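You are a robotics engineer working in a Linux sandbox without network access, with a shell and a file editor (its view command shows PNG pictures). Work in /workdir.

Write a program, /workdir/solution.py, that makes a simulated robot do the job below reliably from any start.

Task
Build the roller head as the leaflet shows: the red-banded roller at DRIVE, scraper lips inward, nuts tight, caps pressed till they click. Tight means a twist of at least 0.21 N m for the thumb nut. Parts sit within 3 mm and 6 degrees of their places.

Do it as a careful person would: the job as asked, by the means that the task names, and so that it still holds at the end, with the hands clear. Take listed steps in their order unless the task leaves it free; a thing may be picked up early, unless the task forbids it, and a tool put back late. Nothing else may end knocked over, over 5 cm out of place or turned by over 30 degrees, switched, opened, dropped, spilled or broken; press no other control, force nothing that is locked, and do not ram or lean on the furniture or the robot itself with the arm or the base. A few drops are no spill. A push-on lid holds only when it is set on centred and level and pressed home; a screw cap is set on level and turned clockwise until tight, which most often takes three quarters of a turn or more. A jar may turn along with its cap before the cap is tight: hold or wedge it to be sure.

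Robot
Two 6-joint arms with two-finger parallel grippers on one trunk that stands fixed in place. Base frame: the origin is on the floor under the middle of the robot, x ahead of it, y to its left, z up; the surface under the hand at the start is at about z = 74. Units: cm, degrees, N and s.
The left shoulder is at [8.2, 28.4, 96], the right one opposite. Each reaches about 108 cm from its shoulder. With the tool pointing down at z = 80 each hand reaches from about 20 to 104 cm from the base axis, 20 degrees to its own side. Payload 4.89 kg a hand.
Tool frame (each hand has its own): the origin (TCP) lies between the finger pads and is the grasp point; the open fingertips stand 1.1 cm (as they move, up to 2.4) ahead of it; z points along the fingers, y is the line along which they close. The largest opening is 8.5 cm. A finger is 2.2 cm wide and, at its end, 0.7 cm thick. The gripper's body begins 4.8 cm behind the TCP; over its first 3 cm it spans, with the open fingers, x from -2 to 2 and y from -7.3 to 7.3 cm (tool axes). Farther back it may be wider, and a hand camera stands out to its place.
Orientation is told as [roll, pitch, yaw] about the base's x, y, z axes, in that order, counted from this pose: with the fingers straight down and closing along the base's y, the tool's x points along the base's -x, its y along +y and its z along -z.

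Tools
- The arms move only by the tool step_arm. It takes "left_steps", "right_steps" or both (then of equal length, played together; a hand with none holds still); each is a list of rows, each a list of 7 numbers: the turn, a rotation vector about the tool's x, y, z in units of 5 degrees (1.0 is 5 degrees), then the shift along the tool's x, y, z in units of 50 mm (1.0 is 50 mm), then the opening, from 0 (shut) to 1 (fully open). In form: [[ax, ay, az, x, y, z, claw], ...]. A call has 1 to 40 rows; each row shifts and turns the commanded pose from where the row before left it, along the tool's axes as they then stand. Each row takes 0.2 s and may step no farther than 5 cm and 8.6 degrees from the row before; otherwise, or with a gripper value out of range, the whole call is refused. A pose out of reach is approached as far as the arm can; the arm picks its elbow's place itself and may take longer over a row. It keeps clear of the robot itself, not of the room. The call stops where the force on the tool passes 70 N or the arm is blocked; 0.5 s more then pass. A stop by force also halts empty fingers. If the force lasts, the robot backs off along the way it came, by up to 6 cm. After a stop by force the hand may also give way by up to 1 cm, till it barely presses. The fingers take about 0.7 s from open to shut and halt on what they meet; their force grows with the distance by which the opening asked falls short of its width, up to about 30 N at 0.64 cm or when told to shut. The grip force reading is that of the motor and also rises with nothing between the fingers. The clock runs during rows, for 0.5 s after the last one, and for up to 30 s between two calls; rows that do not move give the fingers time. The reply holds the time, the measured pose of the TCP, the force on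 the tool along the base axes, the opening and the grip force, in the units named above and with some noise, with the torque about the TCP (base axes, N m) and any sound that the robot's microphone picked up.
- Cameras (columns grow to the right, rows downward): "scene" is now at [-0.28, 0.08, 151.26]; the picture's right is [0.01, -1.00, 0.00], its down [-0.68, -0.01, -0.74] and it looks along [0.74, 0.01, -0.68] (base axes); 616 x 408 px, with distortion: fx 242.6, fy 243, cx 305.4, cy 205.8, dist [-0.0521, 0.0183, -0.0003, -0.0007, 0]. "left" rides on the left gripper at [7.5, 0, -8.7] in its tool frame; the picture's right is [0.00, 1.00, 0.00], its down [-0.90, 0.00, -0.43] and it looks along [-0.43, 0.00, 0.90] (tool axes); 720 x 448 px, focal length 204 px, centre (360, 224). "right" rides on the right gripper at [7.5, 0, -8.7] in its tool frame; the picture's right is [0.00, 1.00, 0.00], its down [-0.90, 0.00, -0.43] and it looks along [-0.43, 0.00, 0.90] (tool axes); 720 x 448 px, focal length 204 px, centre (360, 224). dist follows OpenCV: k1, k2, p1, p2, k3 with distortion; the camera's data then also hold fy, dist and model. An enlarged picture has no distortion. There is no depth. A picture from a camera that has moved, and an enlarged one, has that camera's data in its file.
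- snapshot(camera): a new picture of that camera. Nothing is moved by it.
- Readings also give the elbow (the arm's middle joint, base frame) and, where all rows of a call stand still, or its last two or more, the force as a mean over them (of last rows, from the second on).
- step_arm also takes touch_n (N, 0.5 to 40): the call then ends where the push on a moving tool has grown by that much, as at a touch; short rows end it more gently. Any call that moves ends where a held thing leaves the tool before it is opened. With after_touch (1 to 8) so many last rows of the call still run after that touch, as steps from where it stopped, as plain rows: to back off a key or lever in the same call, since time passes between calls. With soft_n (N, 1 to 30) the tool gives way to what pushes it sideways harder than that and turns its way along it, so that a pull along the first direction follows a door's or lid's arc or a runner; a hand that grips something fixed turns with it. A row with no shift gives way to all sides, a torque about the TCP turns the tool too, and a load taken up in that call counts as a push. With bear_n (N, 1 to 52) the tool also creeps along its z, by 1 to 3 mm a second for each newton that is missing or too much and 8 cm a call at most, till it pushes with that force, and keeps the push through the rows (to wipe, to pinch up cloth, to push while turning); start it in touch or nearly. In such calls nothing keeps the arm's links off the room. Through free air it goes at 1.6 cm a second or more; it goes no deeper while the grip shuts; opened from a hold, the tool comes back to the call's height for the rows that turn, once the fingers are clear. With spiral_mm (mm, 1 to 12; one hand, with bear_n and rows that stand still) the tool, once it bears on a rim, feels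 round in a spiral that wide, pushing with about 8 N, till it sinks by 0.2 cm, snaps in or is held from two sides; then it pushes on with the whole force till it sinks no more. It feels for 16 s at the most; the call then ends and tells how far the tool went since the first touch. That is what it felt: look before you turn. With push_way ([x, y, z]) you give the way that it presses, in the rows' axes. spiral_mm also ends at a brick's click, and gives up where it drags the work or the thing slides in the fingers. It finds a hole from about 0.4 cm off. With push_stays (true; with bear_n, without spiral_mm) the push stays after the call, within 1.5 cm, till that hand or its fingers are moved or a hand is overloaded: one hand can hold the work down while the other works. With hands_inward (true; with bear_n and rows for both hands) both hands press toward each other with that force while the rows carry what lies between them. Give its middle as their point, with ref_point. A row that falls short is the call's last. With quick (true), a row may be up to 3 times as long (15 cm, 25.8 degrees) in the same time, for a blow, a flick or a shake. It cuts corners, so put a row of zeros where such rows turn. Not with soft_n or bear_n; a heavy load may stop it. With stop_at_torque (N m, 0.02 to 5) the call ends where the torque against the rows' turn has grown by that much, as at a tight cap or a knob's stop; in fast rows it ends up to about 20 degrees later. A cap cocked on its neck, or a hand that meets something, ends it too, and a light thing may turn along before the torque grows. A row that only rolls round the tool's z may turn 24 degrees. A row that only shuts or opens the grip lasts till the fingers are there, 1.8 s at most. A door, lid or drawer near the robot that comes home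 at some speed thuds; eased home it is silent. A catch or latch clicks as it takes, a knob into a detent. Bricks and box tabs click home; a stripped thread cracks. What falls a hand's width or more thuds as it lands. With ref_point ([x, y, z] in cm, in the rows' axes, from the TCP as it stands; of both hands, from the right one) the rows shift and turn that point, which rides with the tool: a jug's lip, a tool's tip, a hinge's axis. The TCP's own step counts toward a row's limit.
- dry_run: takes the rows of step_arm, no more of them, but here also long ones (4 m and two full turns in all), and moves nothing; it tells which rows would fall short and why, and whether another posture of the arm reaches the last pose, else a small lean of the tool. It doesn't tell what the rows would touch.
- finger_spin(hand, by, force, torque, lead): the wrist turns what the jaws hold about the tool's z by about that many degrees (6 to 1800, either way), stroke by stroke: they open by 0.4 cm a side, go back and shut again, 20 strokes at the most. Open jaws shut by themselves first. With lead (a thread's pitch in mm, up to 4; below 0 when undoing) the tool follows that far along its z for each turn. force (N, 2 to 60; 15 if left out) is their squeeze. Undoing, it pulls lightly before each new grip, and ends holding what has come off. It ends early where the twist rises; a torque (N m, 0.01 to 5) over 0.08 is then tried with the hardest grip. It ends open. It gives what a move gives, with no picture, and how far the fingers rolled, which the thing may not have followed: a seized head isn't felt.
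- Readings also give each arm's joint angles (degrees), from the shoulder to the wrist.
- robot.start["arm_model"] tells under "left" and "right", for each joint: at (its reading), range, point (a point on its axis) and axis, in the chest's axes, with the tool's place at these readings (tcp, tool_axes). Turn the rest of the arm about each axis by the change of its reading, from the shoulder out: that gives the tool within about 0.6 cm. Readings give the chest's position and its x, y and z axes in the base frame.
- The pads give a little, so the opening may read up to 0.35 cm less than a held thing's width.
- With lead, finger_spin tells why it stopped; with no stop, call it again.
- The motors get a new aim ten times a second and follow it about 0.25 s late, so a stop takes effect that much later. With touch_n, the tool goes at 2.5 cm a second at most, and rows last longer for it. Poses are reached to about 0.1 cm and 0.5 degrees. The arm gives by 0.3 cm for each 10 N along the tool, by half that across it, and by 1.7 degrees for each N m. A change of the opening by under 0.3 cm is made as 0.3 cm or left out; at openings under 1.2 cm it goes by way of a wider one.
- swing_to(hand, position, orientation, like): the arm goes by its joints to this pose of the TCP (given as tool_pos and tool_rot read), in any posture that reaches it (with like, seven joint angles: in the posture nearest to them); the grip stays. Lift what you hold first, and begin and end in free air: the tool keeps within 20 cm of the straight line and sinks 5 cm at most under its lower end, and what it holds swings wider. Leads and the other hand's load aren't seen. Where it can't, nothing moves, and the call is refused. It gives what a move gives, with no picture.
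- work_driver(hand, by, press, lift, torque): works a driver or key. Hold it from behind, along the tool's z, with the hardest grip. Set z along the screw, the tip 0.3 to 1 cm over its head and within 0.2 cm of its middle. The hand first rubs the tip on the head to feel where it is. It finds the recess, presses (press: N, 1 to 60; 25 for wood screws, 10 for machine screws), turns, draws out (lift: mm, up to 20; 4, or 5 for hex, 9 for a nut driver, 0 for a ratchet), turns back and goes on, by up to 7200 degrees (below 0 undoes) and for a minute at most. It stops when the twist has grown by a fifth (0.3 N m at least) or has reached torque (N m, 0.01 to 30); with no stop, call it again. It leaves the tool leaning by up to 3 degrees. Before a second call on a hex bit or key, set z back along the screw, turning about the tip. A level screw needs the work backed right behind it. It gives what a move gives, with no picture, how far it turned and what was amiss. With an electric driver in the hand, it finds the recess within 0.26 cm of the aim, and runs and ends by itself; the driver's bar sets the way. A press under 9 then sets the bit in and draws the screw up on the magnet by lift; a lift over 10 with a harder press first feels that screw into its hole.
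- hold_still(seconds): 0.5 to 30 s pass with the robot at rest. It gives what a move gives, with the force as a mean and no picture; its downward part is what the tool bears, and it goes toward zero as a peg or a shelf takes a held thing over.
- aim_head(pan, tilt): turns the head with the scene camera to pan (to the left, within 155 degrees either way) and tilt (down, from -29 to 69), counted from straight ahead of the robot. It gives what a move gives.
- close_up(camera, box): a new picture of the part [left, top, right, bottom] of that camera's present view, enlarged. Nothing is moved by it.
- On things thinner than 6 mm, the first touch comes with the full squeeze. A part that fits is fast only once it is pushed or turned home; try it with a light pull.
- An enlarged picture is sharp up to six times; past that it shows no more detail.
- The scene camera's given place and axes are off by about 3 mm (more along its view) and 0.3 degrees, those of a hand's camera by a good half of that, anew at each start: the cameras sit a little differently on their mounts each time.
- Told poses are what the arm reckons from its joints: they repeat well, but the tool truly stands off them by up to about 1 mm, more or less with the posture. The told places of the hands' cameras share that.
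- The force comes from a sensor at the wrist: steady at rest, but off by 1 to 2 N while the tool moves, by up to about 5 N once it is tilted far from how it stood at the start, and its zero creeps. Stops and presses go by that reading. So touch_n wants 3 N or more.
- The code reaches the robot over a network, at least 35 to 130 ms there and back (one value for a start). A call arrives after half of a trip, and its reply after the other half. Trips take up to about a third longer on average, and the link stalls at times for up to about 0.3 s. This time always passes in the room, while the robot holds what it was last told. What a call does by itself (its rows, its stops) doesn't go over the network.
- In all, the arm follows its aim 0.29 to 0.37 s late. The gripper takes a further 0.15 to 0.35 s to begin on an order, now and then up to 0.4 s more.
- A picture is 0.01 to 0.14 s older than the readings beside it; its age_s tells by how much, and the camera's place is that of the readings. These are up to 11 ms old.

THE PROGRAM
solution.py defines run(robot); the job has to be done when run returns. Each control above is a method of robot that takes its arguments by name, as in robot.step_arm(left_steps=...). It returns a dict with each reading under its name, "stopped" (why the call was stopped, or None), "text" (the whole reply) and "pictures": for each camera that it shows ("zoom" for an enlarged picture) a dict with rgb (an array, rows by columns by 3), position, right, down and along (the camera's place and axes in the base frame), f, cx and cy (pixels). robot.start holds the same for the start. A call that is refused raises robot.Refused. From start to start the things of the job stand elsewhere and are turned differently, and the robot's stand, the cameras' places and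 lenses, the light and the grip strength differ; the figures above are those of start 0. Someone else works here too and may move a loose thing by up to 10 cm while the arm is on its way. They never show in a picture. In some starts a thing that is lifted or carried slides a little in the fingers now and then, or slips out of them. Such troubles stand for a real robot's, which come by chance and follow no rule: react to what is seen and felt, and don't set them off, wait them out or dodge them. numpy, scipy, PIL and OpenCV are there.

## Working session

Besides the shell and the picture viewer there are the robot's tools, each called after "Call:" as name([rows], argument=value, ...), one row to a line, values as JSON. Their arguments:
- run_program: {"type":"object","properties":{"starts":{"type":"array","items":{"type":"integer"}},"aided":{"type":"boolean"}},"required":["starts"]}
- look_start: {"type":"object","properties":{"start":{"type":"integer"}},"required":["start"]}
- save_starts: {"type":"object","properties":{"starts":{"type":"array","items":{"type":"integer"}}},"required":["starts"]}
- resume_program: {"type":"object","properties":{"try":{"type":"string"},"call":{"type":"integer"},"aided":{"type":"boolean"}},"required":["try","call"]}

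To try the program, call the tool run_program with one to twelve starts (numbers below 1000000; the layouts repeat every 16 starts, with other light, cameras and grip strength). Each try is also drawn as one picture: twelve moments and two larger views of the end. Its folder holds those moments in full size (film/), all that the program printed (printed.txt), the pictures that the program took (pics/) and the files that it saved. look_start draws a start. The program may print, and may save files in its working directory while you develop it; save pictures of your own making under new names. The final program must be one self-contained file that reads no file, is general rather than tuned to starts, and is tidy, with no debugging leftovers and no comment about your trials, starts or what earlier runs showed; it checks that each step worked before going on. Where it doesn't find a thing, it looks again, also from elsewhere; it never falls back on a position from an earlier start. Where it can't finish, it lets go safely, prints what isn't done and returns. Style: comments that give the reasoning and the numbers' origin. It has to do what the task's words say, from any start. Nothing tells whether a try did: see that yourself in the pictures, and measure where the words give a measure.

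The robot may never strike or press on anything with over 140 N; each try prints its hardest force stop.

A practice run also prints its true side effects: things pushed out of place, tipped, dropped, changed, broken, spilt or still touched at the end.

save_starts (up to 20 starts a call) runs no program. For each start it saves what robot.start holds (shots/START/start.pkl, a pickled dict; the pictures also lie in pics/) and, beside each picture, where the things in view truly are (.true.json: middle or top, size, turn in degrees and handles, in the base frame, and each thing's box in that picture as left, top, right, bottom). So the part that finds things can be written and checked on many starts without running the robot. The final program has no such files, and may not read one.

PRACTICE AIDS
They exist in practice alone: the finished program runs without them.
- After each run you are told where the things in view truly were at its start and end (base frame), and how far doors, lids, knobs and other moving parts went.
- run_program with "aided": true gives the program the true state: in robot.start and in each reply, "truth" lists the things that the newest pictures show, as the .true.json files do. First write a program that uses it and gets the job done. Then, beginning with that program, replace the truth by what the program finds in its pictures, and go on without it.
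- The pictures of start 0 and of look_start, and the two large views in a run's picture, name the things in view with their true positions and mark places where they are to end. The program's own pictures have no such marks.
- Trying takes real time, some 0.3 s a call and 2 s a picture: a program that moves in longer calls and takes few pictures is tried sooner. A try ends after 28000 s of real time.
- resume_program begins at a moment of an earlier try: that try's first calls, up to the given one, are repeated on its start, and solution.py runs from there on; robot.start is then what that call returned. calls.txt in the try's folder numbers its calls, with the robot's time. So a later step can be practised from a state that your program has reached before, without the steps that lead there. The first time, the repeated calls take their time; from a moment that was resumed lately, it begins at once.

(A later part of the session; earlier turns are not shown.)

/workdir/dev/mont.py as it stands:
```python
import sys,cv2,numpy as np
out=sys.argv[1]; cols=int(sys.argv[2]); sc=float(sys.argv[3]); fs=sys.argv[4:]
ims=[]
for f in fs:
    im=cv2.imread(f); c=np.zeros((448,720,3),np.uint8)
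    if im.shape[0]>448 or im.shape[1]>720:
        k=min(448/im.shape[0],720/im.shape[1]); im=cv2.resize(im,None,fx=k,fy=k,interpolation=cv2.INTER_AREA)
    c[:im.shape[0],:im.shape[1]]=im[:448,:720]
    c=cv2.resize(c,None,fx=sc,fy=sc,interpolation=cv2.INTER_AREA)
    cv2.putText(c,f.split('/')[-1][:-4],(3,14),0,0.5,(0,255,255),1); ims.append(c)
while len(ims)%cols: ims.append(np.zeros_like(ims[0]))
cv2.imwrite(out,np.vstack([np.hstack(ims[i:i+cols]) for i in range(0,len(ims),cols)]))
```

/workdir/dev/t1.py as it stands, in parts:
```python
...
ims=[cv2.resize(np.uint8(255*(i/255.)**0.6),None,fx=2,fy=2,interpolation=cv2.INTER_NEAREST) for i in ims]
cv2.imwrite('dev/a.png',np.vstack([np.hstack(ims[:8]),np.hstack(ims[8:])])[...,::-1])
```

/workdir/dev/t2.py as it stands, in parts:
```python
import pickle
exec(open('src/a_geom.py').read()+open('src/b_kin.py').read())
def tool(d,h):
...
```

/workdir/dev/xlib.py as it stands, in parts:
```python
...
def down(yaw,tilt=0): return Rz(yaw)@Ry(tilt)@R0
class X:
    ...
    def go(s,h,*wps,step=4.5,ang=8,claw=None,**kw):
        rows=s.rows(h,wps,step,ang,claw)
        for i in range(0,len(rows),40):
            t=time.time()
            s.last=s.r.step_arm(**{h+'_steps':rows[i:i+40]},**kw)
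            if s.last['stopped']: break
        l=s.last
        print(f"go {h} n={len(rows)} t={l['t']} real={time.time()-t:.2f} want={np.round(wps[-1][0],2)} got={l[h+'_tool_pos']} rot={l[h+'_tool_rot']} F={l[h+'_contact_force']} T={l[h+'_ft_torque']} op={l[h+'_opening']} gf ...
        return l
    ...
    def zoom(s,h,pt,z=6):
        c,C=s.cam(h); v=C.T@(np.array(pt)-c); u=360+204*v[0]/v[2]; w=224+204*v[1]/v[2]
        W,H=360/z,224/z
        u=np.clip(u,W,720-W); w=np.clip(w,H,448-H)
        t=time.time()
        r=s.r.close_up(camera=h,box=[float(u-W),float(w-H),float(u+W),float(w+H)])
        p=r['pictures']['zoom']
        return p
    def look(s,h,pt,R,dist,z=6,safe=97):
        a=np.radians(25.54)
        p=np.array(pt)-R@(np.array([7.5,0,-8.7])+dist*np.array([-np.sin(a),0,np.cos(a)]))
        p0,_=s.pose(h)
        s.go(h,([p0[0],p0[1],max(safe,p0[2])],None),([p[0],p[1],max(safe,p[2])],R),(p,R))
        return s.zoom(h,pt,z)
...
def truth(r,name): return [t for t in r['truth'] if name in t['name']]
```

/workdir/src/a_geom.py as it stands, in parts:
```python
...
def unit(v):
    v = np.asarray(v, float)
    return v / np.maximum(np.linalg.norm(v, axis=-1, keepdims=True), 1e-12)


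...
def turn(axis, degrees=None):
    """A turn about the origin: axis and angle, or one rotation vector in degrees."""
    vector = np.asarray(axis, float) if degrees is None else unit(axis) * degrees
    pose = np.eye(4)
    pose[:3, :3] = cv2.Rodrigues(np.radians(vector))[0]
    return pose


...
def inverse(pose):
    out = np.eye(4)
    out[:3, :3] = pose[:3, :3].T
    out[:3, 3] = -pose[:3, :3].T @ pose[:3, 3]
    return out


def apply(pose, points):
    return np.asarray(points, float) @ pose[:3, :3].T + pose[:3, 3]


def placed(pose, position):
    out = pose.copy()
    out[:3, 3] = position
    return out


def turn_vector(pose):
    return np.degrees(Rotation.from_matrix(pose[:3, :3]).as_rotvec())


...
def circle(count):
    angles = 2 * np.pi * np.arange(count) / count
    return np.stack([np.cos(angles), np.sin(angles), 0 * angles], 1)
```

```bash
cd /workdir; cat > src/c_shape.py <<'E'
# ---------------------------------------------------------------------------
# Shapes: the edges that a camera sees, and the solids that hide or get in the way
# ---------------------------------------------------------------------------

class Drum:
    """A solid cylinder along z."""

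    def __init__(self, radius, low, high, x=0.0, y=0.0):
        self.radius, self.low, self.high, self.at = radius, low, high, np.array([x, y])

    def side_distance(self, xy):
        return np.hypot(xy[..., 0] - self.at[0], xy[..., 1] - self.at[1]) - self.radius

    def side_span(self, xy, ray, skin):
        xy = xy - self.at
        a = np.maximum((ray * ray).sum(-1), 1e-12)
        b = (xy * ray).sum(-1) / a
        root = b * b - ((xy * xy).sum(-1) - (self.radius - skin) ** 2) / a
        half = np.sqrt(np.maximum(root, 0))
        return -b - half, np.where(root > 0, half - b, -np.inf)

    def outline(self):
        return self.at + self.radius * circle(16)[:, :2]


class Prism:
    """A convex outline, given counterclockwise, drawn out along z."""

    def __init__(self, corners, low, high):
        self.corners, self.low, self.high = np.array(corners, float), low, high
        sides = unit(np.roll(self.corners, -1, 0) - self.corners)
        self.normals = np.stack([sides[:, 1], -sides[:, 0]], 1)
        self.reach = (self.normals * self.corners).sum(1)

    def side_distance(self, xy):
        beyond = xy @ self.normals.T - self.reach
        if len(self.reach) == 4:  # near enough for the corners of boxes
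            outside = np.linalg.norm(np.maximum(beyond, 0), axis=-1)
            return np.where(outside > 0, outside, beyond.max(-1))
        return beyond.max(-1)

    def side_span(self, xy, ray, skin):
        rate = ray @ self.normals.T
        rate = np.where(abs(rate) < 1e-9, 1e-9, rate)
        at = (self.reach - skin - xy @ self.normals.T) / rate
        return np.where(rate < 0, at, -np.inf).max(-1), np.where(rate > 0, at, np.inf).min(-1)

    def outline(self):
        return self.corners


def rectangle(length, width, x=0.0, y=0.0):
    return np.array([[1, 1], [-1, 1], [-1, -1], [1, -1]]) * [length / 2, width / 2] + [x, y]


class Shape:
    """Edge samples and convex solids, both in the thing's own axes."""

    def __init__(self, spacing=0.12):
        self.spacing = spacing
        self.edges = np.zeros((0, 4, 3))  # point, tangent and the normals of the two faces
        self.limbs = []  # drums whose outline depends on the viewpoint
        self.solids = []

    def _add(self, *columns):
        self.edges = np.concatenate([self.edges, np.stack(np.broadcast_arrays(*columns), 1)])

    def line(self, a, b, face, other=None):
        a, b = np.array(a, float), np.array(b, float)
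        count = max(2, int(np.linalg.norm(b - a) / self.spacing))
        along = (np.arange(count)[:, None] + 0.7) / (count + 0.4)
        self._add(a + along * (b - a), unit(b - a), face, face if other is None else other)

    def ring(self, radius, z, facing, x=0.0, y=0.0, outer=False):
        """A circle on the face that looks up (facing 1), down (-1) or neither way (0)."""
        out = circle(max(12, int(2 * np.pi * radius / self.spacing)))
        face = facing * Z if facing else out
        self._add(radius * out + [x, y, z], np.cross(Z, out), face, out if outer else face)

    def loop(self, corners, z, facing, outer=False):
        for a, b in zip(corners, np.roll(corners, -1, 0)):
            side = np.cross(unit([*(b - a), 0]), Z)
            self.line([*a, z], [*b, z], facing * Z, side if outer else None)

    def drum(self, radius, low, high, x=0.0, y=0.0, bevel=(0, 0)):
        """A cylinder; bevel gives the chamfer at each end, or None where it joins a wider part."""
        ends = [low + (bevel[0] or 0), high - (bevel[1] or 0)]
        self.limbs.append(Drum(radius, *ends, x, y))
        self.solids.append(self.limbs[-1])
        for end, z, chamfer, facing in zip(ends, (low, high), bevel, (-1, 1)):
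            self.ring(radius, end, 0 if chamfer is None else facing, x, y, outer=True)
            if chamfer:
                self.ring(radius - chamfer, z, facing, x, y)
                self.solids.append(Drum(radius - chamfer, min(z, end), max(z, end), x, y))

    def prism(self, corners, low, high, solid=True):
        self.loop(corners, low, -1, outer=True)
        self.loop(corners, high, 1, outer=True)
        sides = np.cross(unit(np.c_[np.roll(corners, -1, 0) - corners, 0 * corners[:, 0]]), Z)
        for corner, after, before in zip(corners, sides, np.roll(sides, 1, 0)):
            self.line([*corner, low], [*corner, high], after, before)
        if solid:
            self.solids.append(Prism(corners, low, high))

    def distance(self, points):
        """Signed distance from points to the nearest solid."""
        best = np.full(points.shape[:-1], np.inf)
        for solid in self.solids:
            side = solid.side_distance(points[..., :2])
            end = np.maximum(solid.low - points[..., 2], points[..., 2] - solid.high)
            best = np.minimum(best, np.where((side > 0) & (end > 0), np.hypot(side, end),
                                             np.maximum(side, end)))
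        return best

    def hides(self, points, eye, skin=0.025):
        """Which of the lines from points to eye pass through a solid."""
        ray = eye - points
        rise = np.where(abs(ray[:, 2]) < 1e-9, 1e-9, ray[:, 2])
        hidden = np.zeros(len(points), bool)
        for solid in self.solids:
            enter, leave = solid.side_span(points[:, :2], ray[:, :2], skin)
            low = (solid.low + skin - points[:, 2]) / rise
            high = (solid.high - skin - points[:, 2]) / rise
            hidden |= (np.maximum(np.maximum(enter, np.minimum(low, high)), 0)
                       < np.minimum(np.minimum(leave, np.maximum(low, high)), 1))
        return hidden

    def seen_from(self, eye):
        """Points and tangents of the edges that show from eye."""
        points, tangents, first, second = np.moveaxis(self.edges, 1, 0)
        ray = unit(eye - points)
        facing = np.maximum((ray * first).sum(1), (ray * second).sum(1)) > 0.05
        points, tangents = [points[facing]], [tangents[facing]]
        for limb in self.limbs:
            away = eye[:2] - limb.at
            if np.linalg.norm(away) > 1.5 * limb.radius:
                heights = np.arange(limb.low + self.spacing / 2, limb.high, self.spacing)
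                spread = np.arccos(limb.radius / np.linalg.norm(away))
                for angle in np.arctan2(away[1], away[0]) + np.array([-spread, spread]):
                    foot = [*(limb.at + limb.radius * np.array([np.cos(angle), np.sin(angle)])), 0]
                    points.append(foot + heights[:, None] * Z)
                    tangents.append(np.tile(Z, (len(heights), 1)))
        points, tangents = np.concatenate(points), np.concatenate(tangents)
        keep = ~self.hides(points, eye)
        return points[keep], tangents[keep]

    def corners(self):
        """Points that span the solids."""
        return np.concatenate([np.c_[s.outline(), np.full(len(s.outline()), z)]
                               for s in self.solids for z in (s.low, s.high)])


E
cat > dev/dims.py <<'E'
import json,sys
exec(open('src/a_geom.py').read()+open('src/c_shape.py').read())
class V:
    def __init__(s,f):
        j=json.load(open(f+'.json')); s.im=cv2.imread(f+'.png'); s.T=np.eye(4)
        s.T[:3,:]=np.array([j['right'],j['down'],j['along'],j['position']]).T; s.f=j['f']; s.c=np.array([j['cx'],j['cy']])
    def px(s,P):
        v=apply(inverse(s.T),P); return v[...,:2]/v[...,2:]*s.f+s.c
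    def ray(s,u): return s.T[:3,:3]@np.r_[(np.array(u)-s.c)/s.f,1]
    def at_z(s,u,z): r=s.ray(u); return s.T[:3,3]+r*(z-s.T[2,3])/r[2]
    def height(s,u,xy):
        r=s.ray(u); t=(np.array(xy)-s.T[:2,3])@r[:2]/(r[:2]@r[:2]); return s.T[2,3]+t*r[2]
def crop(f,box,k,out):
    im=cv2.imread(f+'.png')[box[1]:box[3],box[0]:box[2]]
    im=np.uint8(255*(im/255.)**0.7)
    im=cv2.resize(im,None,fx=k,fy=k,interpolation=cv2.INTER_CUBIC)
    for x in range(-(-box[0]//20)*20,box[2],20): cv2.line(im,(int((x-box[0]+.5)*k),0),(int((x-box[0]+.5)*k),8),(0,255,255)); cv2.putText(im,str(x),(int((x-box[0])*k)-10,20),0,.35,(0,255,255))
    for y in range(-(-box[1]//20)*20,box[3],20): cv2.line(im,(0,int((y-box[1]+.5)*k)),(8,int((y-box[1]+.5)*k)),(0,255,255)); cv2.putText(im,str(y),(10,int((y-box[1])*k)+5),0,.35,(0,255,255))
    return im
if __name__=='__main__':
    p='runs/003_start0/pics/%03d_zoom'
    v=V(p%46); print('drive top', [round(v.height((355,y),(101.7,35.9))-74,2) for y in (108,200,345,392)], [ (v.at_z((x,y),z)).round(2) for x,y,z in((326,150,85.5),(385,150,85.5))])
    v=V(p%48); print('idle', [round(v.height(u,(90.1,44.8))-74.8,2) for u in ((325,120),(360,243),(388,335),(405,392))])
    v=V(p%29); print('stud',[round(v.height(u,(83.3,-4.2))-74,2) for u in ((340,232),(322,343))])
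    v=V(p%28); print('base',[ (z,v.at_z((312,150),z).round(2),v.at_z((408,152),z).round(2)) for z in(75.4,75.6,76)])
    v=V(p%21); print('plate',[v.at_z(u,76.8).round(2) for u in((209,226),(311,225),(410,225),(512,226))])
    v=V(p%40); print('scraper',[v.at_z(u,84.4).round(2) for u in((462,187),(547,187),(547,272),(462,272),(477,204),(532,204),(532,256),(387,227),(462,212),(462,248))])
    ims=[crop(p%3,(260,120,460,320),3,0),crop(p%8,(260,120,460,320),3,0),crop(p%29,(240,180,440,380),3,0)]
    cv2.imwrite('dev/a.png',np.hstack(ims))
E
python3 dev/dims.py
```

```text
drive top [np.float64(10.53), np.float64(12.52), np.float64(15.4), np.float64(16.28)] [array([101.9 ,  35.28,  85.5 ]), array([101.29,  36.32,  85.5 ])]
idle [np.float64(10.41), np.float64(12.53), np.float64(14.01), np.float64(14.88)]
stud [np.float64(12.05), np.float64(14.58)]
base [(75.4, array([84.34,  1.1 , 75.4 ]), array([84.51,  6.41, 75.4 ])), (75.6, array([84.11,  1.12, 75.6 ]), array([84.28,  6.38, 75.6 ])), (76, array([83.66,  1.16, 76.  ]), array([83.83,  6.33, 76.  ]))]
plate [array([ 93.84, -32.29,  76.8 ]), array([ 93.79, -26.94,  76.8 ]), array([ 93.8 , -21.76,  76.8 ]), array([ 93.86, -16.41,  76.8 ])]
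scraper [array([83.07, 39.39, 84.4 ]), array([83.07, 41.37, 84.4 ]), array([85.08, 41.41, 84.4 ]), array([85.08, 39.41, 84.4 ]), array([83.47, 39.74, 84.4 ]), array([83.47, 41.03, 84.4 ]), array([84.7 , 41.05, 84.4 ]), array([84.01, 37.64, 84.4 ]), array([83.66, 39.39, 84.4 ]), array([84.51, 39.4 , 84.4 ])]
```

View /workdir/dev/a.png

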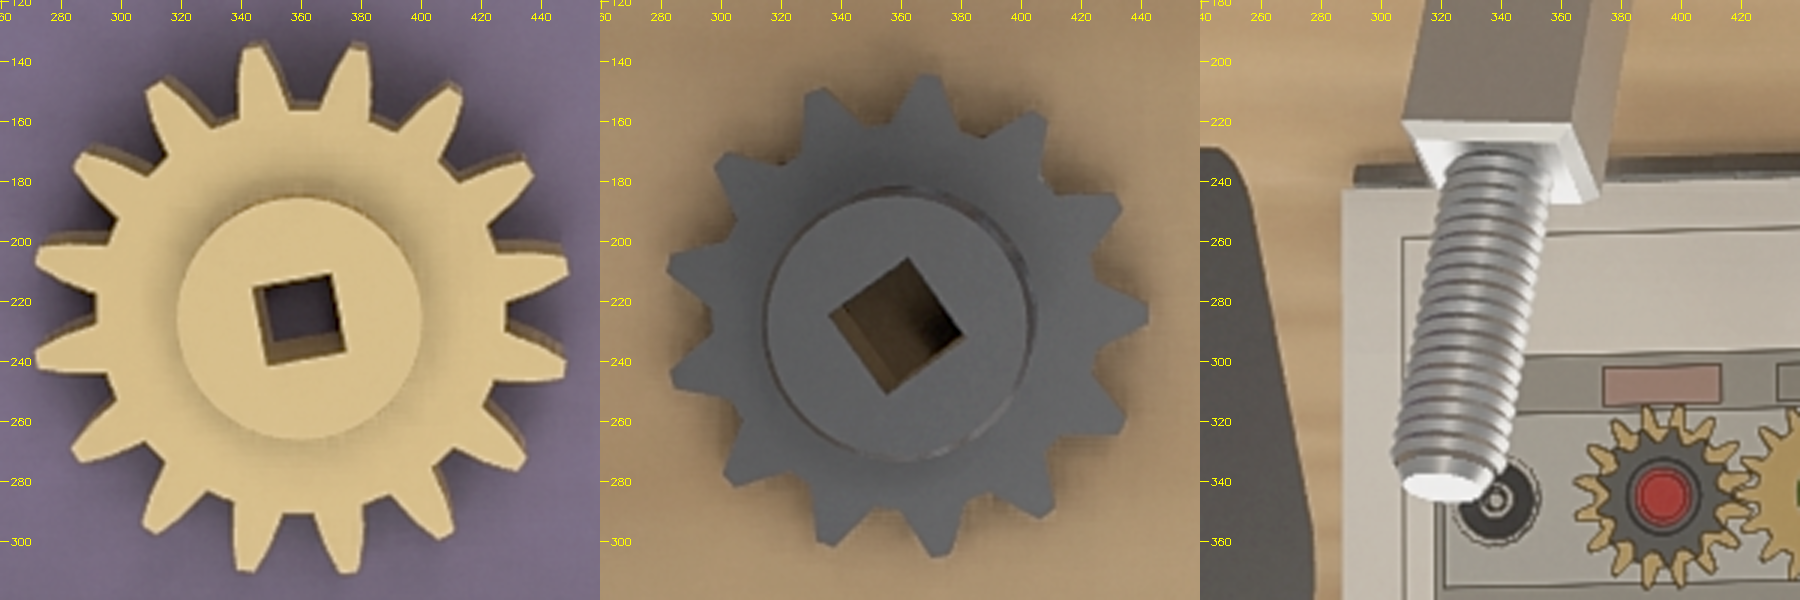

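```bash
cd /workdir; cat > src/e_view.py <<'E'
# ---------------------------------------------------------------------------
# Pictures, and fitting a shape's edges to them
# ---------------------------------------------------------------------------

def sample(image, pixels):
    """Bilinear values at an array of pixel positions."""
    flat = np.asarray(pixels, np.float32).reshape(-1, 2)
    pad = -len(flat) % 256  # remap wants a map with short sides
    grid = np.concatenate([flat, np.zeros((pad, 2), np.float32)]).reshape(-1, 256, 2)
    values = cv2.remap(image, grid, None, cv2.INTER_LINEAR, borderMode=cv2.BORDER_REPLICATE)
    return values.reshape(len(flat) + pad, -1)[:len(flat)].reshape(*np.shape(pixels)[:-1], -1)


class View:
    """An undistorted picture with its camera, and the (shape, pose) pairs that block its sight."""

    def __init__(self, rgb, pose, focal, centre, blockers=()):
        self.rgb, self.focal, self.centre = rgb, focal, np.array(centre, float)
        self.pose, self.blockers = pose, list(blockers)
        self.size = np.array(rgb.shape[1::-1])
        self._slopes = {}

    @property
    def eye(self):
        return self.pose[:3, 3]

    def project(self, points):
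        local = (np.asarray(points, float) - self.eye) @ self.pose[:3, :3]
        return local[..., :2] / np.maximum(local[..., 2:], 0.5) * self.focal + self.centre

    def scale(self, point):
        """Pixels per cm at a point."""
        return self.focal / max((point - self.eye) @ self.pose[:3, 2], 0.5)

    def rays(self, pixels):
        flat = (np.asarray(pixels, float) - self.centre) / self.focal
        return np.concatenate([flat, np.ones_like(flat[..., :1])], -1) @ self.pose[:3, :3].T

    def at_height(self, pixels, z):
        rays = self.rays(pixels)
        return self.eye + rays * (z - self.eye[2]) / np.minimum(rays[..., 2:], -0.02)

    def shows(self, points, margin=4):
        pixels = self.project(points)
        free = ((pixels > margin) & (pixels < self.size - margin)).all(-1)
        for shape, pose in self.blockers:
            back = inverse(pose)
            free[free] = ~shape.hides(apply(back, points[free]), apply(back, self.eye))
        return free

    def slopes(self, level):
        """Colour gradients of the picture halved so many times, in units of the weakest edge
        that counts: well over the grain, and about 2 % of the local brightness per pixel."""
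        if level not in self._slopes:
            image = self.rgb.astype(np.float32)
            for _ in range(level):
                image = cv2.pyrDown(image)
            image = cv2.GaussianBlur(image, (0, 0), 0.7)
            pair = [cv2.Scharr(image, cv2.CV_32F, *order, scale=1 / 32)
                    for order in ((1, 0), (0, 1))]
            grain = np.quantile(np.linalg.norm(pair[0][::3, ::3], axis=-1), 0.4)
            weakest = 1.0 + 2.5 * grain + 0.015 * cv2.blur(image.mean(-1), (9, 9))
            self._slopes[level] = [slope / weakest[..., None] for slope in pair]
        return self._slopes[level]

    def edges_across(self, pixels, normals, level, reach):
        """Offsets (pixels) and weights (0 to 1) of the edges that cross each normal."""
        steps = np.arange(-reach - 1, reach + 2)
        spots = pixels[:, None] / 2 ** level + steps[:, None] * normals[:, None]
        gx, gy = (sample(slope, spots) for slope in self.slopes(level))
        nx, ny = normals[:, 0, None, None], normals[:, 1, None, None]
        across = np.linalg.norm(gx * nx + gy * ny, axis=-1)
        along = np.linalg.norm(gy * nx - gx * ny, axis=-1)[:, 1:-1]
        before, peak, after = across[:, :-2], across[:, 1:-1], across[:, 2:]
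        fine = 0.5 * (before - after) / np.minimum(before + after - 2 * peak, -1e-6)
        power = np.maximum(peak ** 2 - 4 * along ** 2, 0)  # within 27 degrees of the model's edge
        weights = np.where((peak > before) & (peak >= after), power / (power + 1), 0)
        return (steps[1:-1] + np.clip(fine, -0.5, 0.5)) * 2 ** level, weights

    def outline(self, shape, pose, limit):
        """At most limit edge points of a shape that show here, with their pixels and normals."""
        points, tangents = shape.seen_from(apply(inverse(pose), self.eye))
        points, tangents = apply(pose, points), tangents @ pose[:3, :3].T
        whole = len(points)
        if whole > limit:
            keep = np.linspace(0, whole - 1, limit).astype(int)
            points, tangents = points[keep], tangents[keep]
        pixels = self.project(points)
        ahead = self.project(points + 0.01 * tangents) - pixels
        keep = self.shows(points)
        share = keep.mean() if whole else 0.0
        keep &= np.linalg.norm(ahead, axis=1) > 0.002 * self.scale(pose[:3, 3])  # not end-on
        return points[keep], pixels[keep], unit(ahead[keep]) @ [[0, 1], [-1, 0]], share

    def rates(self, points, normals, pivot):
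        """Pixels along each normal per cm of shift and per degree of turn about the pivot."""
        axes = self.pose[:3, :3]
        local = (points - self.eye) @ axes
        moved = np.c_[normals, -(normals * local[:, :2]).sum(1) / local[:, 2]] @ axes.T
        moved *= self.focal / local[:, 2:]
        return np.c_[moved, np.radians(np.cross(points - pivot, moved))]


def stiffness(shifts, turns, axes=np.eye(3)):
    """The information matrix of a belief with these spreads (cm, degrees) along given axes."""
    basis = np.kron(np.eye(2), axes)
    spreads = np.r_[np.broadcast_to(shifts, 3), np.broadcast_to(turns, 3)]
    return basis @ np.diag(1 / spreads ** 2) @ basis.T


def nudged(pose, change):
    return placed(turn(change[3:]) @ pose, pose[:3, 3] + change[:3])


def difference(pose, reference):
    return np.r_[pose[:3, 3] - reference[:3, 3], turn_vector(pose @ inverse(reference))]


class Fit:
    """A shape's pose, drawn from a guess onto the edges in some views.

    Every edge sample is shared softly among the picture edges near it, and the pull narrows
    from about slack (cm) to one pixel.  score is the share of samples that end on an edge,
    share the part of the outline that could be seen, and information what the pictures tell.
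    """

    def __init__(self, shape, guess, views, slack, belief, limit=500):
        self.pose, self.score, self.share = guess, 0.0, 0.0
        self.information = np.zeros((6, 6))
        scales = [view.scale(guess[:3, 3]) for view in views]
        while True:
            spreads = [max(1.0, slack * scale) for scale in scales]
            if not self._settle(shape, views, spreads, guess, belief, limit):
                self.score = 0.0
                return
            if max(spreads) <= 1.0:
                return
            slack *= 0.55

    def _settle(self, shape, views, spreads, guess, belief, limit):
        blocks, shares = [], []
        for view, spread in zip(views, spreads):
            points, pixels, normals, share = view.outline(shape, self.pose, limit)
            shares.append(share)
            if len(points) > 12:
                level = int(np.clip(np.log2(spread / 1.5), 0, 3))
                blocks.append((view.rates(points, normals, self.pose[:3, 3]),
                               *view.edges_across(pixels, normals, level,
                                                  int(3 * spread / 2 ** level) + 1), spread))
        self.share = max(shares)
        if not blocks:
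            return False
        change, offset = np.zeros(6), difference(self.pose, guess)
        for _ in range(5):
            self.information, pull, hits = np.zeros((6, 6)), np.zeros(6), []
            for rates, offsets, weights, spread in blocks:
                near = weights * np.exp(-0.5 * ((offsets - (rates @ change)[:, None]) / spread) ** 2)
                total = near.sum(1)
                target = (near * offsets).sum(1) / np.maximum(total, 1e-9)
                # Neighbouring samples err together: a view counts as 60 of them at most.
                trust = total / (total + 0.15) * min(1, 60 / len(total)) / (0.7 * spread) ** 2
                self.information += (rates.T * trust) @ rates
                pull += (rates.T * trust) @ target
                hits.append(near.max(1))
            change = np.linalg.solve(self.information + belief, pull - belief @ offset)
        self.pose, self.score = nudged(self.pose, change), np.concatenate(hits).mean()
        return True


E
cat > dev/dimfit.py <<'E'
import json,sys
exec(''.join(open('src/'+f).read() for f in('a_geom.py','c_shape.py','e_view.py')))
def load(f):
    j=json.load(open(f+'.json')); T=np.eye(4); T[:3,:]=np.array([j['right'],j['down'],j['along'],j['position']]).T
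    return View(cv2.imread(f+'.png')[...,::-1].copy(),T,j['f'],[j['cx']-.5,j['cy']-.5])
def draw(v,shape,pose,k=2):
    P,px,n,_=v.outline(shape,pose,2000)
    lo=np.maximum(px.min(0)-15,0).astype(int); hi=np.minimum(px.max(0)+15,v.size).astype(int)
    k=min(620/(hi-lo)[0],520/(hi-lo)[1])
    im=cv2.resize(np.uint8(255*(v.rgb[lo[1]:hi[1],lo[0]:hi[0],::-1]/255)**.7),None,fx=k,fy=k,interpolation=cv2.INTER_CUBIC)
    for p in px: cv2.circle(im,tuple(np.round(((p-lo+.5)*k-.5)*8).astype(int)),6,(0,0,255),-1,cv2.LINE_AA,3)
    c=np.zeros((524,624,3),np.uint8); c[:im.shape[0],:im.shape[1]]=im; return c
def dimfit(make,D,free,obs,slack=0.15):
    poses=[Fit(make(D),p,[v],slack,stiffness(.25,[1,1,6])).pose for v,p in obs]
    D0=dict(D)
    for sp in (3,3,2,2,1.5,1.5,1,1,1,1):
        n=len(free); m=n+6*len(obs); H=np.zeros((m,m)); b=np.zeros(m); S=make(D); SS=[make({**D,k:D[k]+1e-6}) for k in free]; sc=[]
        for i,((v,p0),p) in enumerate(zip(obs,poses)):
            eye=apply(inverse(p),v.eye); P,Tn=S.seen_from(eye); W=apply(p,P); px=v.project(W); nr=unit(v.project(W+.01*Tn@p[:3,:3].T)-px)@[[0,1],[-1,0]]
            J=np.zeros((len(P),m)); J[:,n+6*i:n+6*i+6]=v.rates(W,nr,p[:3,3])
            for j,s in enumerate(SS):
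                P2=s.seen_from(eye)[0]
                if len(P2)==len(P): J[:,j]=np.clip(((v.project(apply(p,P2))-px)*nr).sum(1)/1e-6,-300,300)
            ok=v.shows(W); o,w=v.edges_across(px,nr,0,int(3*sp)+1); near=w*np.exp(-.5*(o/sp)**2)*ok[:,None]; t=near.sum(1); tg=(near*o).sum(1)/np.maximum(t,1e-9); tr=t/(t+.15)
            H+=(J.T*tr)@J; b+=(J.T*tr)@tg; B=stiffness(.25,[.3,.3,6])*10; s_=slice(n+6*i,n+6*i+6); H[s_,s_]+=B; b[s_]-=B@difference(p,p0); sc.append(near.max(1)[ok].mean())
        H[:n,:n]+=np.eye(n)*100; d=np.linalg.solve(H,b)
        for j,k in enumerate(free): D[k]+=d[j]
        poses=[nudged(p,d[n+6*i:n+6*i+6]) for i,p in enumerate(poses)]
    print({k:round(float(D[k]),3) for k in free},np.round(sc,2),[difference(p,o[1]).round(2).tolist() for p,o in zip(poses,obs)])
    return [draw(v,make(D),p) for (v,_),p in zip(obs,poses)]
def teeth(n,prof,ph=0):
    half=[(r*np.cos(np.arcsin(w/r)),w) for r,w in prof]; t=[(x,-w,0) for x,w in half]+[(x,w,0) for x,w in half[::-1]]
    return np.concatenate([apply(turn(Z,ph+360*i/n),t)[:,:2] for i in range(n)])
def bush(D):
    s=Shape(.08); s.drum(D['R'],D['h'],1.8,bevel=(0,D['c'])); s.drum(D['r'],0,D['h'],bevel=(D['c2'],None)); s.ring(D['b'],1.8,1); return s
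def nut(D):
    s=Shape(.08); s.drum(D['R'],0,D['h'],bevel=(D['c'],D['c'])); s.ring(D['b'],D['h'],1); return s
def cap(D):
    s=Shape(.08); s.drum(D['R'],0,D['h'],bevel=(0,D['c'])); return s
def gear(D):
    s=Shape(.08); o=teeth(16,[(D['r0'],D['w0']),(2.6,D['w1']),(D['r2'],D['w2'])]); s.loop(o,D['h'],1); s.solids.append(Drum(2.2,0,D['h'])); s.drum(D['hub'],D['h'],1.4,bevel=(None,0)); s.loop(rectangle(D['b'],D['b']),1.4,1); return s
def spro(D):
    s=Shape(.08); o=teeth(13,[(D['r0'],D['w0']),(D['r2'],D['w2'])]); s.loop(o,D['h'],1); s.solids.append(Drum(1.7,0,D['h'])); s.drum(D['hub'],D['h'],1.4,bevel=(None,D['c'])); s.loop(rectangle(D['b'],D['b']),1.4,1); return s
def scr(D):
    s=Shape(.1); s.prism(rectangle(2,2),0,9.6); s.prism(np.array([[1,-D['w']],[D['l'],-D['t']],[D['l'],D['t']],[1,D['w']]]),0,9.6); s.loop(rectangle(D['b'],D['b']),9.6,1); return s
def plate(D):
    s=Shape(.15); s.prism(rectangle(19.4,D['W']),0,D['h'])
    for g in(1,-1): s.ring(D['R'],D['h'],1,g*D['a']); s.ring(D['r'],D['h'],1,g*D['p'])
    return s
def frame(D):
    s=Shape(.12); s.prism(rectangle(20,D['W']),D['f'],2)
    for g in(1,-1):
        s.ring(D['R'],2,1,g*D['a']); s.prism(rectangle(D['s'],D['s'],g*D['p']),2,D['t']); s.drum(D['r'],D['t'],D['T'],g*D['p'],bevel=(None,D['c']))
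    return s
def roller(D):
    s=Shape(.1); s.drum(D['j'],0,D['b0'],bevel=(.1,None)); s.drum(2.5,D['b0'],D['b1'],bevel=(D['c'],D['c'])); s.drum(D['j'],D['b1'],D['s0'],bevel=(None,D['c2'])); s.prism(rectangle(D['q'],D['q']),D['s0'],D['s1']); s.drum(D['p'],D['s1'],D['T'],bevel=(None,D['c3'])); return s
def P(x,y,z,yaw=0): return placed(turn(Z,yaw),[x,y,z])
if __name__=='__main__':
    L=lambda i:load('runs/003_start0/pics/%03d_zoom'%i); ims=[]
    def do(make,D,fixed,ids,pose,slack=.15):
        print(make.__name__,end=' '); ims.extend(dimfit(make,D,[k for k in D if k not in fixed],[(L(i),pose) for i in ids],slack)[-1:])
    do(bush,dict(R=1.3,h=.9,c=.04,r=.9,c2=.05,b=.75),['R'],[35,38],P(69.4,28.9,74))
    do(nut,dict(R=1.35,h=1.6,c=.05,b=.45),['h'],[16,18],P(75.5,-5,74))
    do(cap,dict(R=.9,h=1.4,c=.2),['R'],[13],P(68.8,-24.3,74))
    do(gear,dict(r0=2.2,w0=.27,w1=.22,r2=2.9,w2=.08,h=1,hub=1.3,b=.86),['r2'],[3,6],P(85.2,-25.8,74.8,-80))
    do(spro,dict(r0=1.7,w0=.32,r2=2.17,w2=.08,h=.4,hub=1.2,b=.86,c=.04),['hub'],[8,11],P(83.8,-44.3,74,35))
    do(scr,dict(w=.42,l=2.8,t=.06,b=1.26),[],[43,40],P(84.2,40.5,74.8,-90))
    do(plate,dict(W=5.4,h=1,R=1,r=.52,a=2.6,p=8),[],[21,23],P(93.7,-24.5,75.8,-90))
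    do(frame,dict(W=9,f=.5,R=1,a=2.6,s=1.2,p=7.9,t=12,r=.38,T=14.6,c=.08),[],[26,29,28],P(83.6,3.6,74,-92))
    do(roller,dict(j=.6,b0=1.6,b1=10.5,c=.08,s0=12.55,c2=.05,q=.8,s1=15.4,p=.3,T=16.4,c3=.05),['T'],[45,47,46],P(101.7,35.9,74,124))
    cv2.imwrite('dev/a.png',np.vstack([np.hstack(ims[i:i+3]) for i in (0,3,6)]))
E
time python3 dev/dimfit.py
```

```text
bush {'h': 0.947, 'c': 0.007, 'r': 0.911, 'c2': 0.032, 'b': 0.751} [0.93 0.82] [[-0.07, -0.09, -0.55, 0.0, -0.0, 0.0], [0.25, -0.06, -0.14, -0.1, 0.12, 0.01]]
nut {'R': 1.299, 'c': 0.0, 'b': 0.447} [0.98 0.72] [[0.09, 0.08, 0.01, -0.0, 0.0, 0.0], [-0.01, 0.05, 0.04, 0.16, -0.03, 0.0]]
cap {'h': 1.363, 'c': 0.197} [0.89] [[0.07, 0.11, 0.0, 0.01, -0.09, 0.0]]
gear {'r0': 2.199, 'w0': 0.269, 'w1': 0.2, 'w2': 0.097, 'h': 1.004, 'hub': 1.292, 'b': 0.862} [0.96 0.92] [[0.12, 0.12, 0.05, 0.0, -0.0, 0.25], [0.05, 0.07, 0.01, 0.03, -0.07, 0.35]]
spro {'r0': 1.757, 'w0': 0.313, 'r2': 2.203, 'w2': 0.09, 'h': 0.401, 'b': 0.861, 'c': 0.059} [0.78 0.9 ] [[0.14, 0.12, -0.05, 0.02, -0.02, 0.49], [0.09, 0.09, -0.04, 0.03, -0.11, 0.59]]
scr {'w': 0.514, 'l': 2.756, 't': 0.091, 'b': 1.25} [0.75 0.75] [[-0.09, -0.1, -0.04, -0.15, 0.03, 0.51], [-0.14, -0.14, 0.12, -0.17, 0.1, 0.28]]
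plate {'W': 5.431, 'h': 0.988, 'R': 0.984, 'r': 0.523, 'a': 2.594, 'p': 7.975} [0.88 0.95] [[0.13, 0.15, -0.01, -0.02, -0.03, 0.07], [0.07, 0.07, -0.02, 0.05, -0.04, 0.14]]
frame {'W': 8.985, 'f': 0.247, 'R': 0.952, 'a': 2.571, 's': 1.2, 'p': 7.9, 't': 11.846, 'r': 0.375, 'T': 14.339, 'c': 0.102} [0.75 0.83 0.71] [[0.09, 0.08, 0.24, 0.29, -0.14, -0.14], [0.02, 0.05, 0.22, 0.01, -0.0, -0.1], [-0.15, 0.14, 0.32, 0.07, -0.23, -0.12]]
roller {'j': 0.595, 'b0': 1.906, 'b1': 10.562, 'c': 0.094, 's0': 12.588, 'c2': 0.085, 'q': 0.844, 's1': 15.365, 'p': 0.294, 'c3': 0.101} [0.73 0.83 0.79] [[0.07, -0.09, 0.01, -0.14, -0.17, -3.79], [-0.01, -0.13, 0.08, -0.05, -0.02, -0.0], [-0.02, -0.14, 0.05, -0.19, -0.13, -2.92]]
real	0m3.882s
user	0m4.697s
sys	0m0.164s
```

View /workdir/dev/a.png

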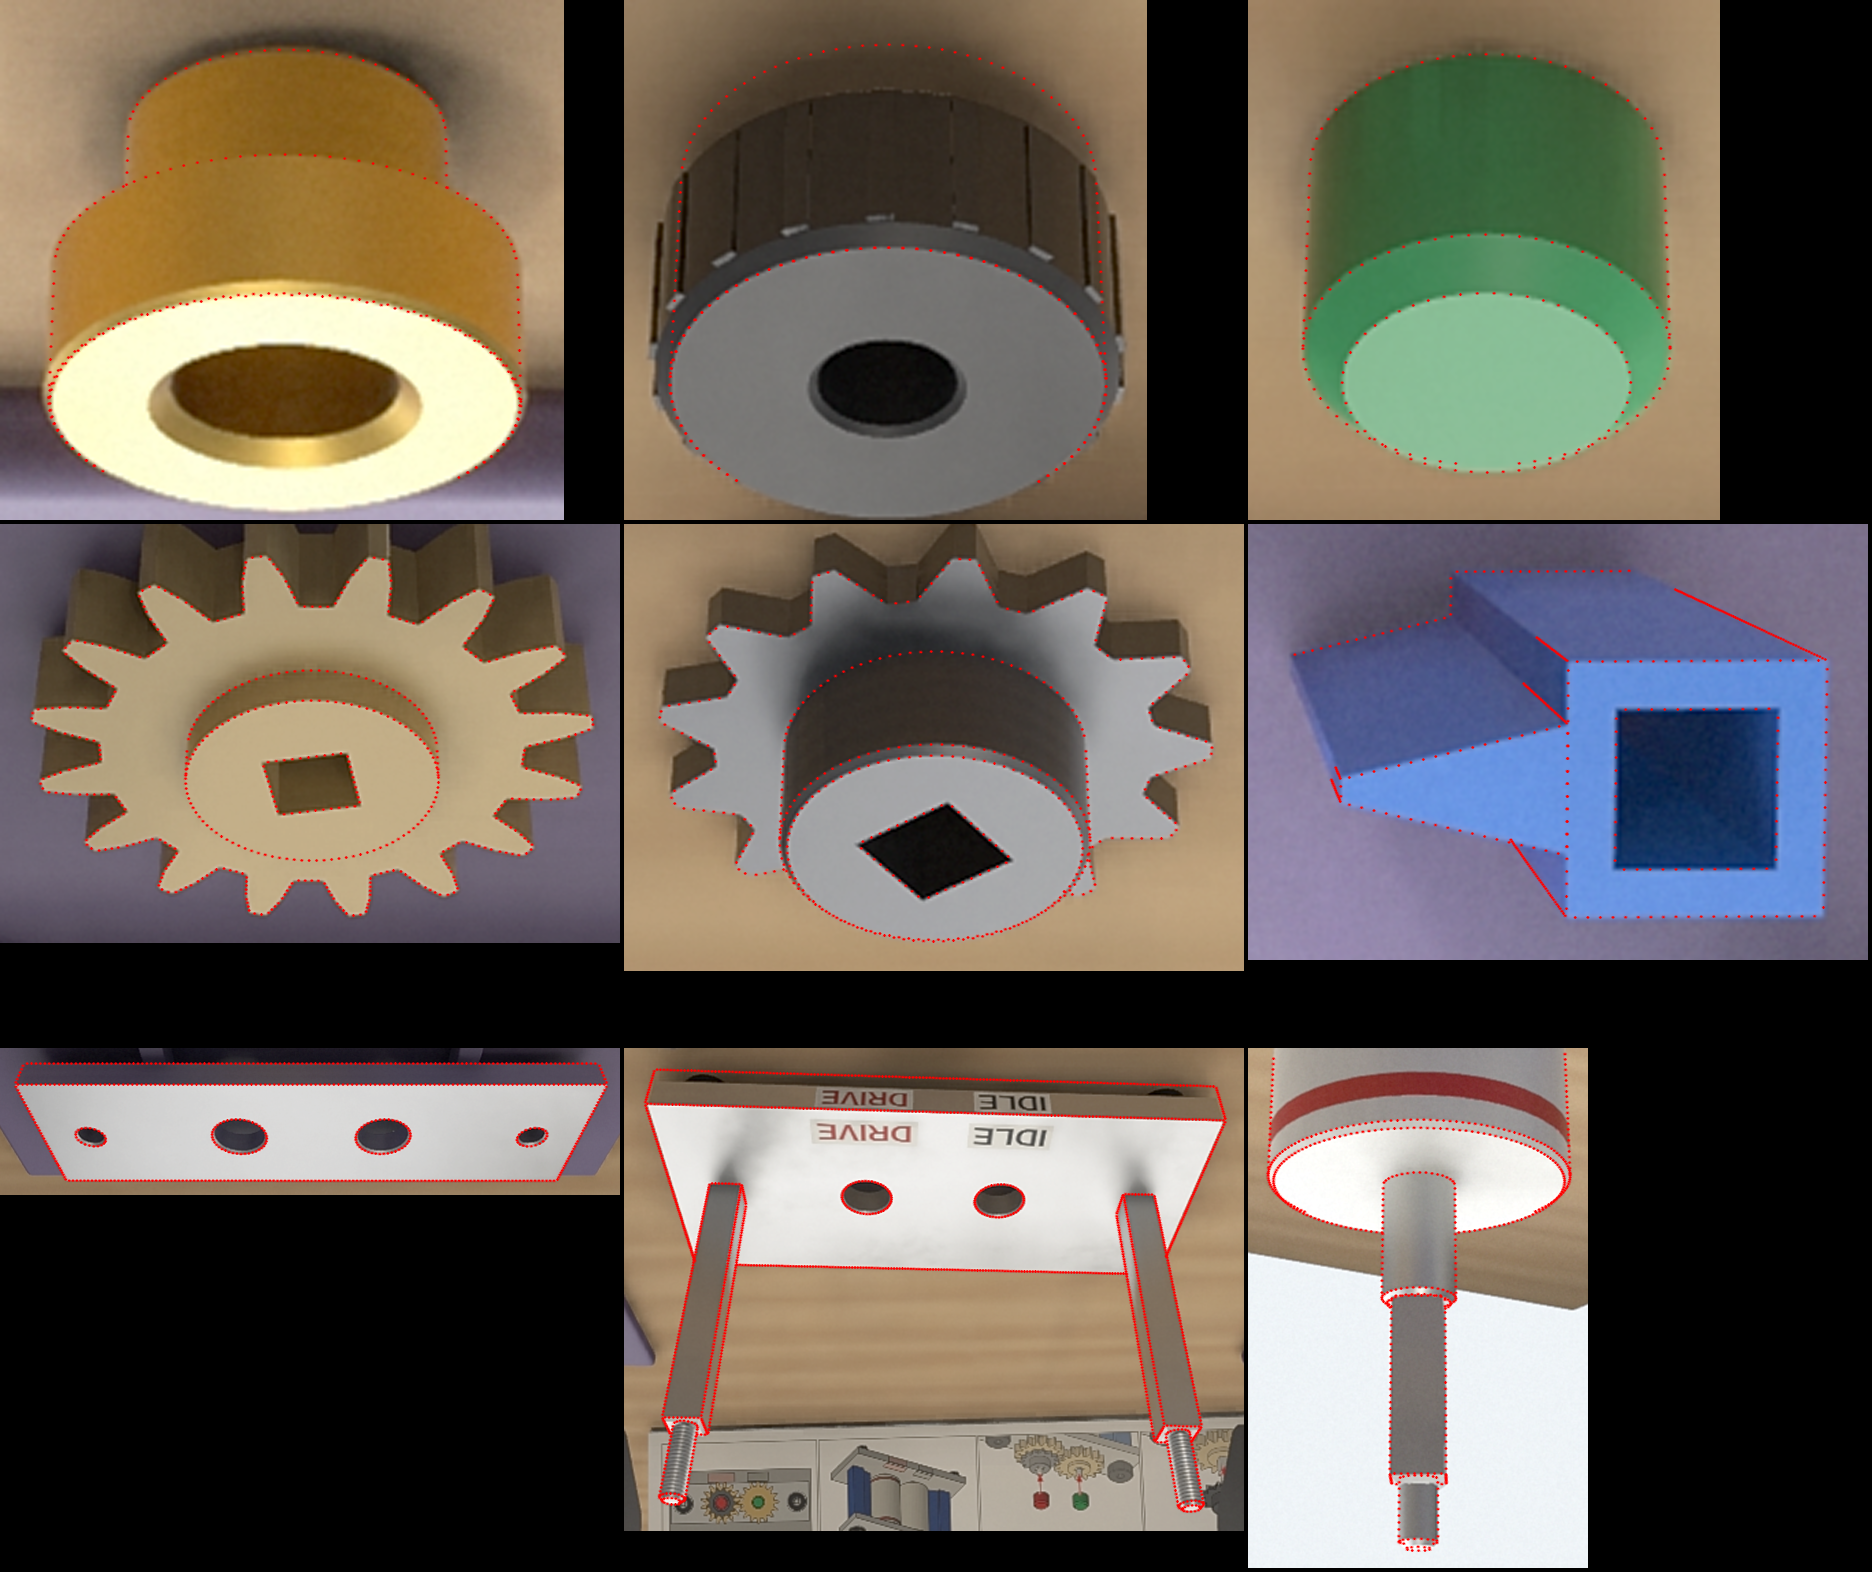

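```bash
cd /workdir; sed -i 's/^        print(f"go {h}/        if VERB: print(f"go {h}/; 1a VERB=False' dev/xlib.py
cat dev/xlib.py > solution.py; cat >> solution.py <<'E'
def run(robot):
    x=X(robot); T=robot.start
    pickle.dump(T['truth'],open('truth.pkl','wb'))
    c=lambda t:np.array(t['centre'])
    if truth(T,'green')[0]['tilt']>45:
        x.go('left',([50,50,105],down(0)))
        p=c(truth(T,'green')[0])
        x.look('right',p,down(55-90,-25),21); x.look('right',p,down(55+90,-25),21); x.look('right',p,down(55,-25),21)
        p=c(truth(T,'nut')[0]); x.look('right',p+[0,0,0],down(0,-50),24,safe=99);
        p=c(truth(T,'frame')[0])
        x.look('right',p-[0,0,2],down(70,-20),30,3,safe=100); x.zoom('right',p+[7.9,0,5],6); x.zoom('right',p-[0,0,5],6)
        x.look('right',p-[0,0,5],down(0,0),32,4,safe=100)
        x.look('right',p-[0,0,2],down(70,-50),30,3,safe=100)
        x.look('right',[84,-34,75],down(0,0),30,2,safe=100)
        x.go('right',([50,-50,105],down(0)))
        p=c([t for t in truth(T,'bush') if t['tilt']>90][0]); x.look('left',p,down(-60,-10),27,safe=102)
        x.look('left',[87,24,75],down(0,0),36,2,safe=102)
        x.look('left',[108,0,80],down(-75,-40),40,2,safe=104)
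    else:
        x.go('right',([50,-50,105],down(0)))
        p=c(truth(T,'drive')[0]); x.look('left',p,down(16,10),26,3.5); x.look('left',p,down(16,-10),26,3.5)
        x.zoom('left',p+[7,2,-1],6); x.zoom('left',p-[7,2,1],6)
        p=c(truth(T,'idle')[0]); x.look('left',p,down(0,-10),26,3.5)
        x.look('left',[88,41,75],down(0,0),32,2,safe=100)
E
```

```text
(no output)
```

Call:
run_program(starts=[14,13], aided=true)

```text
start 14: the program ran to its end; ended at 48 s after 26 calls; force stops 0; side effects: none; picture: runs/006_start14/film.png
truly, at the start (base frame, cm): roller head frame middle [81.6, -0.6, 81.3], turned -178.0 degrees; bronze bush middle [90.7, 37.3, 74.9], turned -160.0 degrees; bronze bush middle [81.6, 37.8, 74.9], turned -76.0 degrees; bronze bush middle [77.2, -13.5, 74.9], turned -155.0 degrees; bronze bush middle [96.2, -9.6, 74.9], turned 62.0 degrees; idle roller middle [102.6, 28.3, 81.5], turned -75.0 degrees; roller scraper middle [81.1, 30.3, 79.6], turned -103.0 degrees; nylon gear middle [79.0, -55.0, 74.7], turned -127.0 degrees; drive roller middle [89.3, 11.7, 83.0], turned 109.0 degrees; roller scraper middle [85.4, 18.9, 79.6], turned -81.0 degrees; nylon gear middle [83.7, -35.0, 75.5], turned -90.0 degrees; bearing plate middle [93.7, -34.5, 76.3], turned -90.0 degrees; chain sprocket middle [91.5, -17.2, 74.7], turned 159.0 degrees; thumb nut middle [68.7, -9.1, 74.8], turned -118.0 degrees; green shaft cap middle [70.9, -38.0, 74.9], turned 55.0 degrees; thumb nut middle [68.0, -33.8, 74.8], turned 66.0 degrees
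truly, at the end (base frame, cm): roller head frame middle [81.6, -0.6, 81.3], turned -178.0 degrees; bronze bush middle [90.7, 37.3, 74.9], turned -160.0 degrees; bronze bush middle [81.6, 37.8, 74.9], turned -76.0 degrees; bronze bush middle [77.2, -13.5, 74.9], turned -155.0 degrees; bronze bush middle [96.2, -9.6, 74.9], turned 62.0 degrees; idle roller middle [102.6, 28.3, 81.5], turned -75.0 degrees; roller scraper middle [81.1, 30.3, 79.6], turned -103.0 degrees; nylon gear middle [79.0, -55.0, 74.7], turned -127.0 degrees; drive roller middle [89.3, 11.7, 83.0], turned 109.0 degrees; roller scraper middle [85.4, 18.9, 79.6], turned -81.0 degrees; nylon gear middle [83.7, -35.0, 75.5], turned -90.0 degrees; bearing plate middle [93.7, -34.5, 76.3], turned -90.0 degrees; chain sprocket middle [91.5, -17.2, 74.7], turned 159.0 degrees; thumb nut middle [68.7, -9.1, 74.8], turned -118.0 degrees; green shaft cap middle [70.9, -38.0, 74.9], turned 55.0 degrees; thumb nut middle [68.0, -33.8, 74.8], turned 66.0 degrees

start 13: the program ran to its end; ended at 12 s after 11 calls; force stops 0; side effects: none; picture: runs/006_start13/film.png
truly, at the start (base frame, cm): roller head frame middle [86.9, 9.6, 81.3], turned 12.0 degrees; bronze bush middle [95.4, 51.0, 75.7], turned 38.0 degrees; bronze bush middle [80.7, 20.3, 74.9], turned -9.0 degrees; bronze bush middle [84.7, 51.0, 75.7], turned 7.0 degrees; idle roller middle [94.7, 30.4, 77.3], turned 17.0 degrees; roller scraper middle [76.6, 42.7, 79.6], turned 178.0 degrees; nylon gear middle [80.0, -12.5, 75.3], turned 30.0 degrees; drive roller middle [79.8, 28.1, 77.3], turned 106.0 degrees; roller scraper middle [85.6, 38.6, 79.6], turned 24.0 degrees; nylon gear middle [94.1, -23.1, 75.5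], turned 76.0 degrees; bearing plate middle [102.0, -22.3, 76.3], turned -91.0 degrees; chain sprocket middle [76.1, -24.3, 74.7], turned -83.0 degrees; thumb nut middle [76.6, -2.4, 74.8], turned -108.0 degrees; green shaft cap middle [85.6, -25.8, 75.5], turned 166.0 degrees; thumb nut middle [82.0, -19.7, 75.6], turned 19.0 degrees; red shaft cap middle [90.2, -29.6, 75.5], turned 118.0 degrees
truly, at the end (base frame, cm): roller head frame middle [86.9, 9.6, 81.3], turned 12.0 degrees; bronze bush middle [95.4, 51.0, 75.7], turned 38.0 degrees; bronze bush middle [80.7, 20.3, 74.9], turned -9.0 degrees; bronze bush middle [84.7, 51.0, 75.7], turned 7.0 degrees; bronze bush middle [105.1, 11.4, 74.9], turned -174.0 degrees; idle roller middle [94.7, 30.4, 77.3], turned 17.0 degrees; roller scraper middle [76.6, 42.7, 79.6], turned 178.0 degrees; nylon gear middle [80.0, -12.5, 75.3], turned 30.0 degrees; drive roller middle [79.8, 28.1, 77.3], turned 106.0 degrees; roller scraper middle [85.6, 38.6, 79.6], turned 24.0 degrees; nylon gear middle [94.1, -23.1, 75.5], turned 76.0 degrees; bearing plate middle [102.0, -22.3, 76.3], turned -91.0 degrees; chain sprocket middle [76.1, -24.3, 74.7], turned -83.0 degrees; thumb nut middle [76.6, -2.4, 74.8], turned -108.0 degrees; green shaft cap middle [85.6, -25.8, 75.5], turned 166.0 degrees; thumb nut middle [82.0, -19.7, 75.6], turned 19.0 degrees
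```

```bash
cd /workdir; python3 dev/mont.py dev/a.png 4 0.68 runs/006_start14/pics/*zoom.png runs/006_start13/pics/*zoom.png
```

```text
(no output)
```

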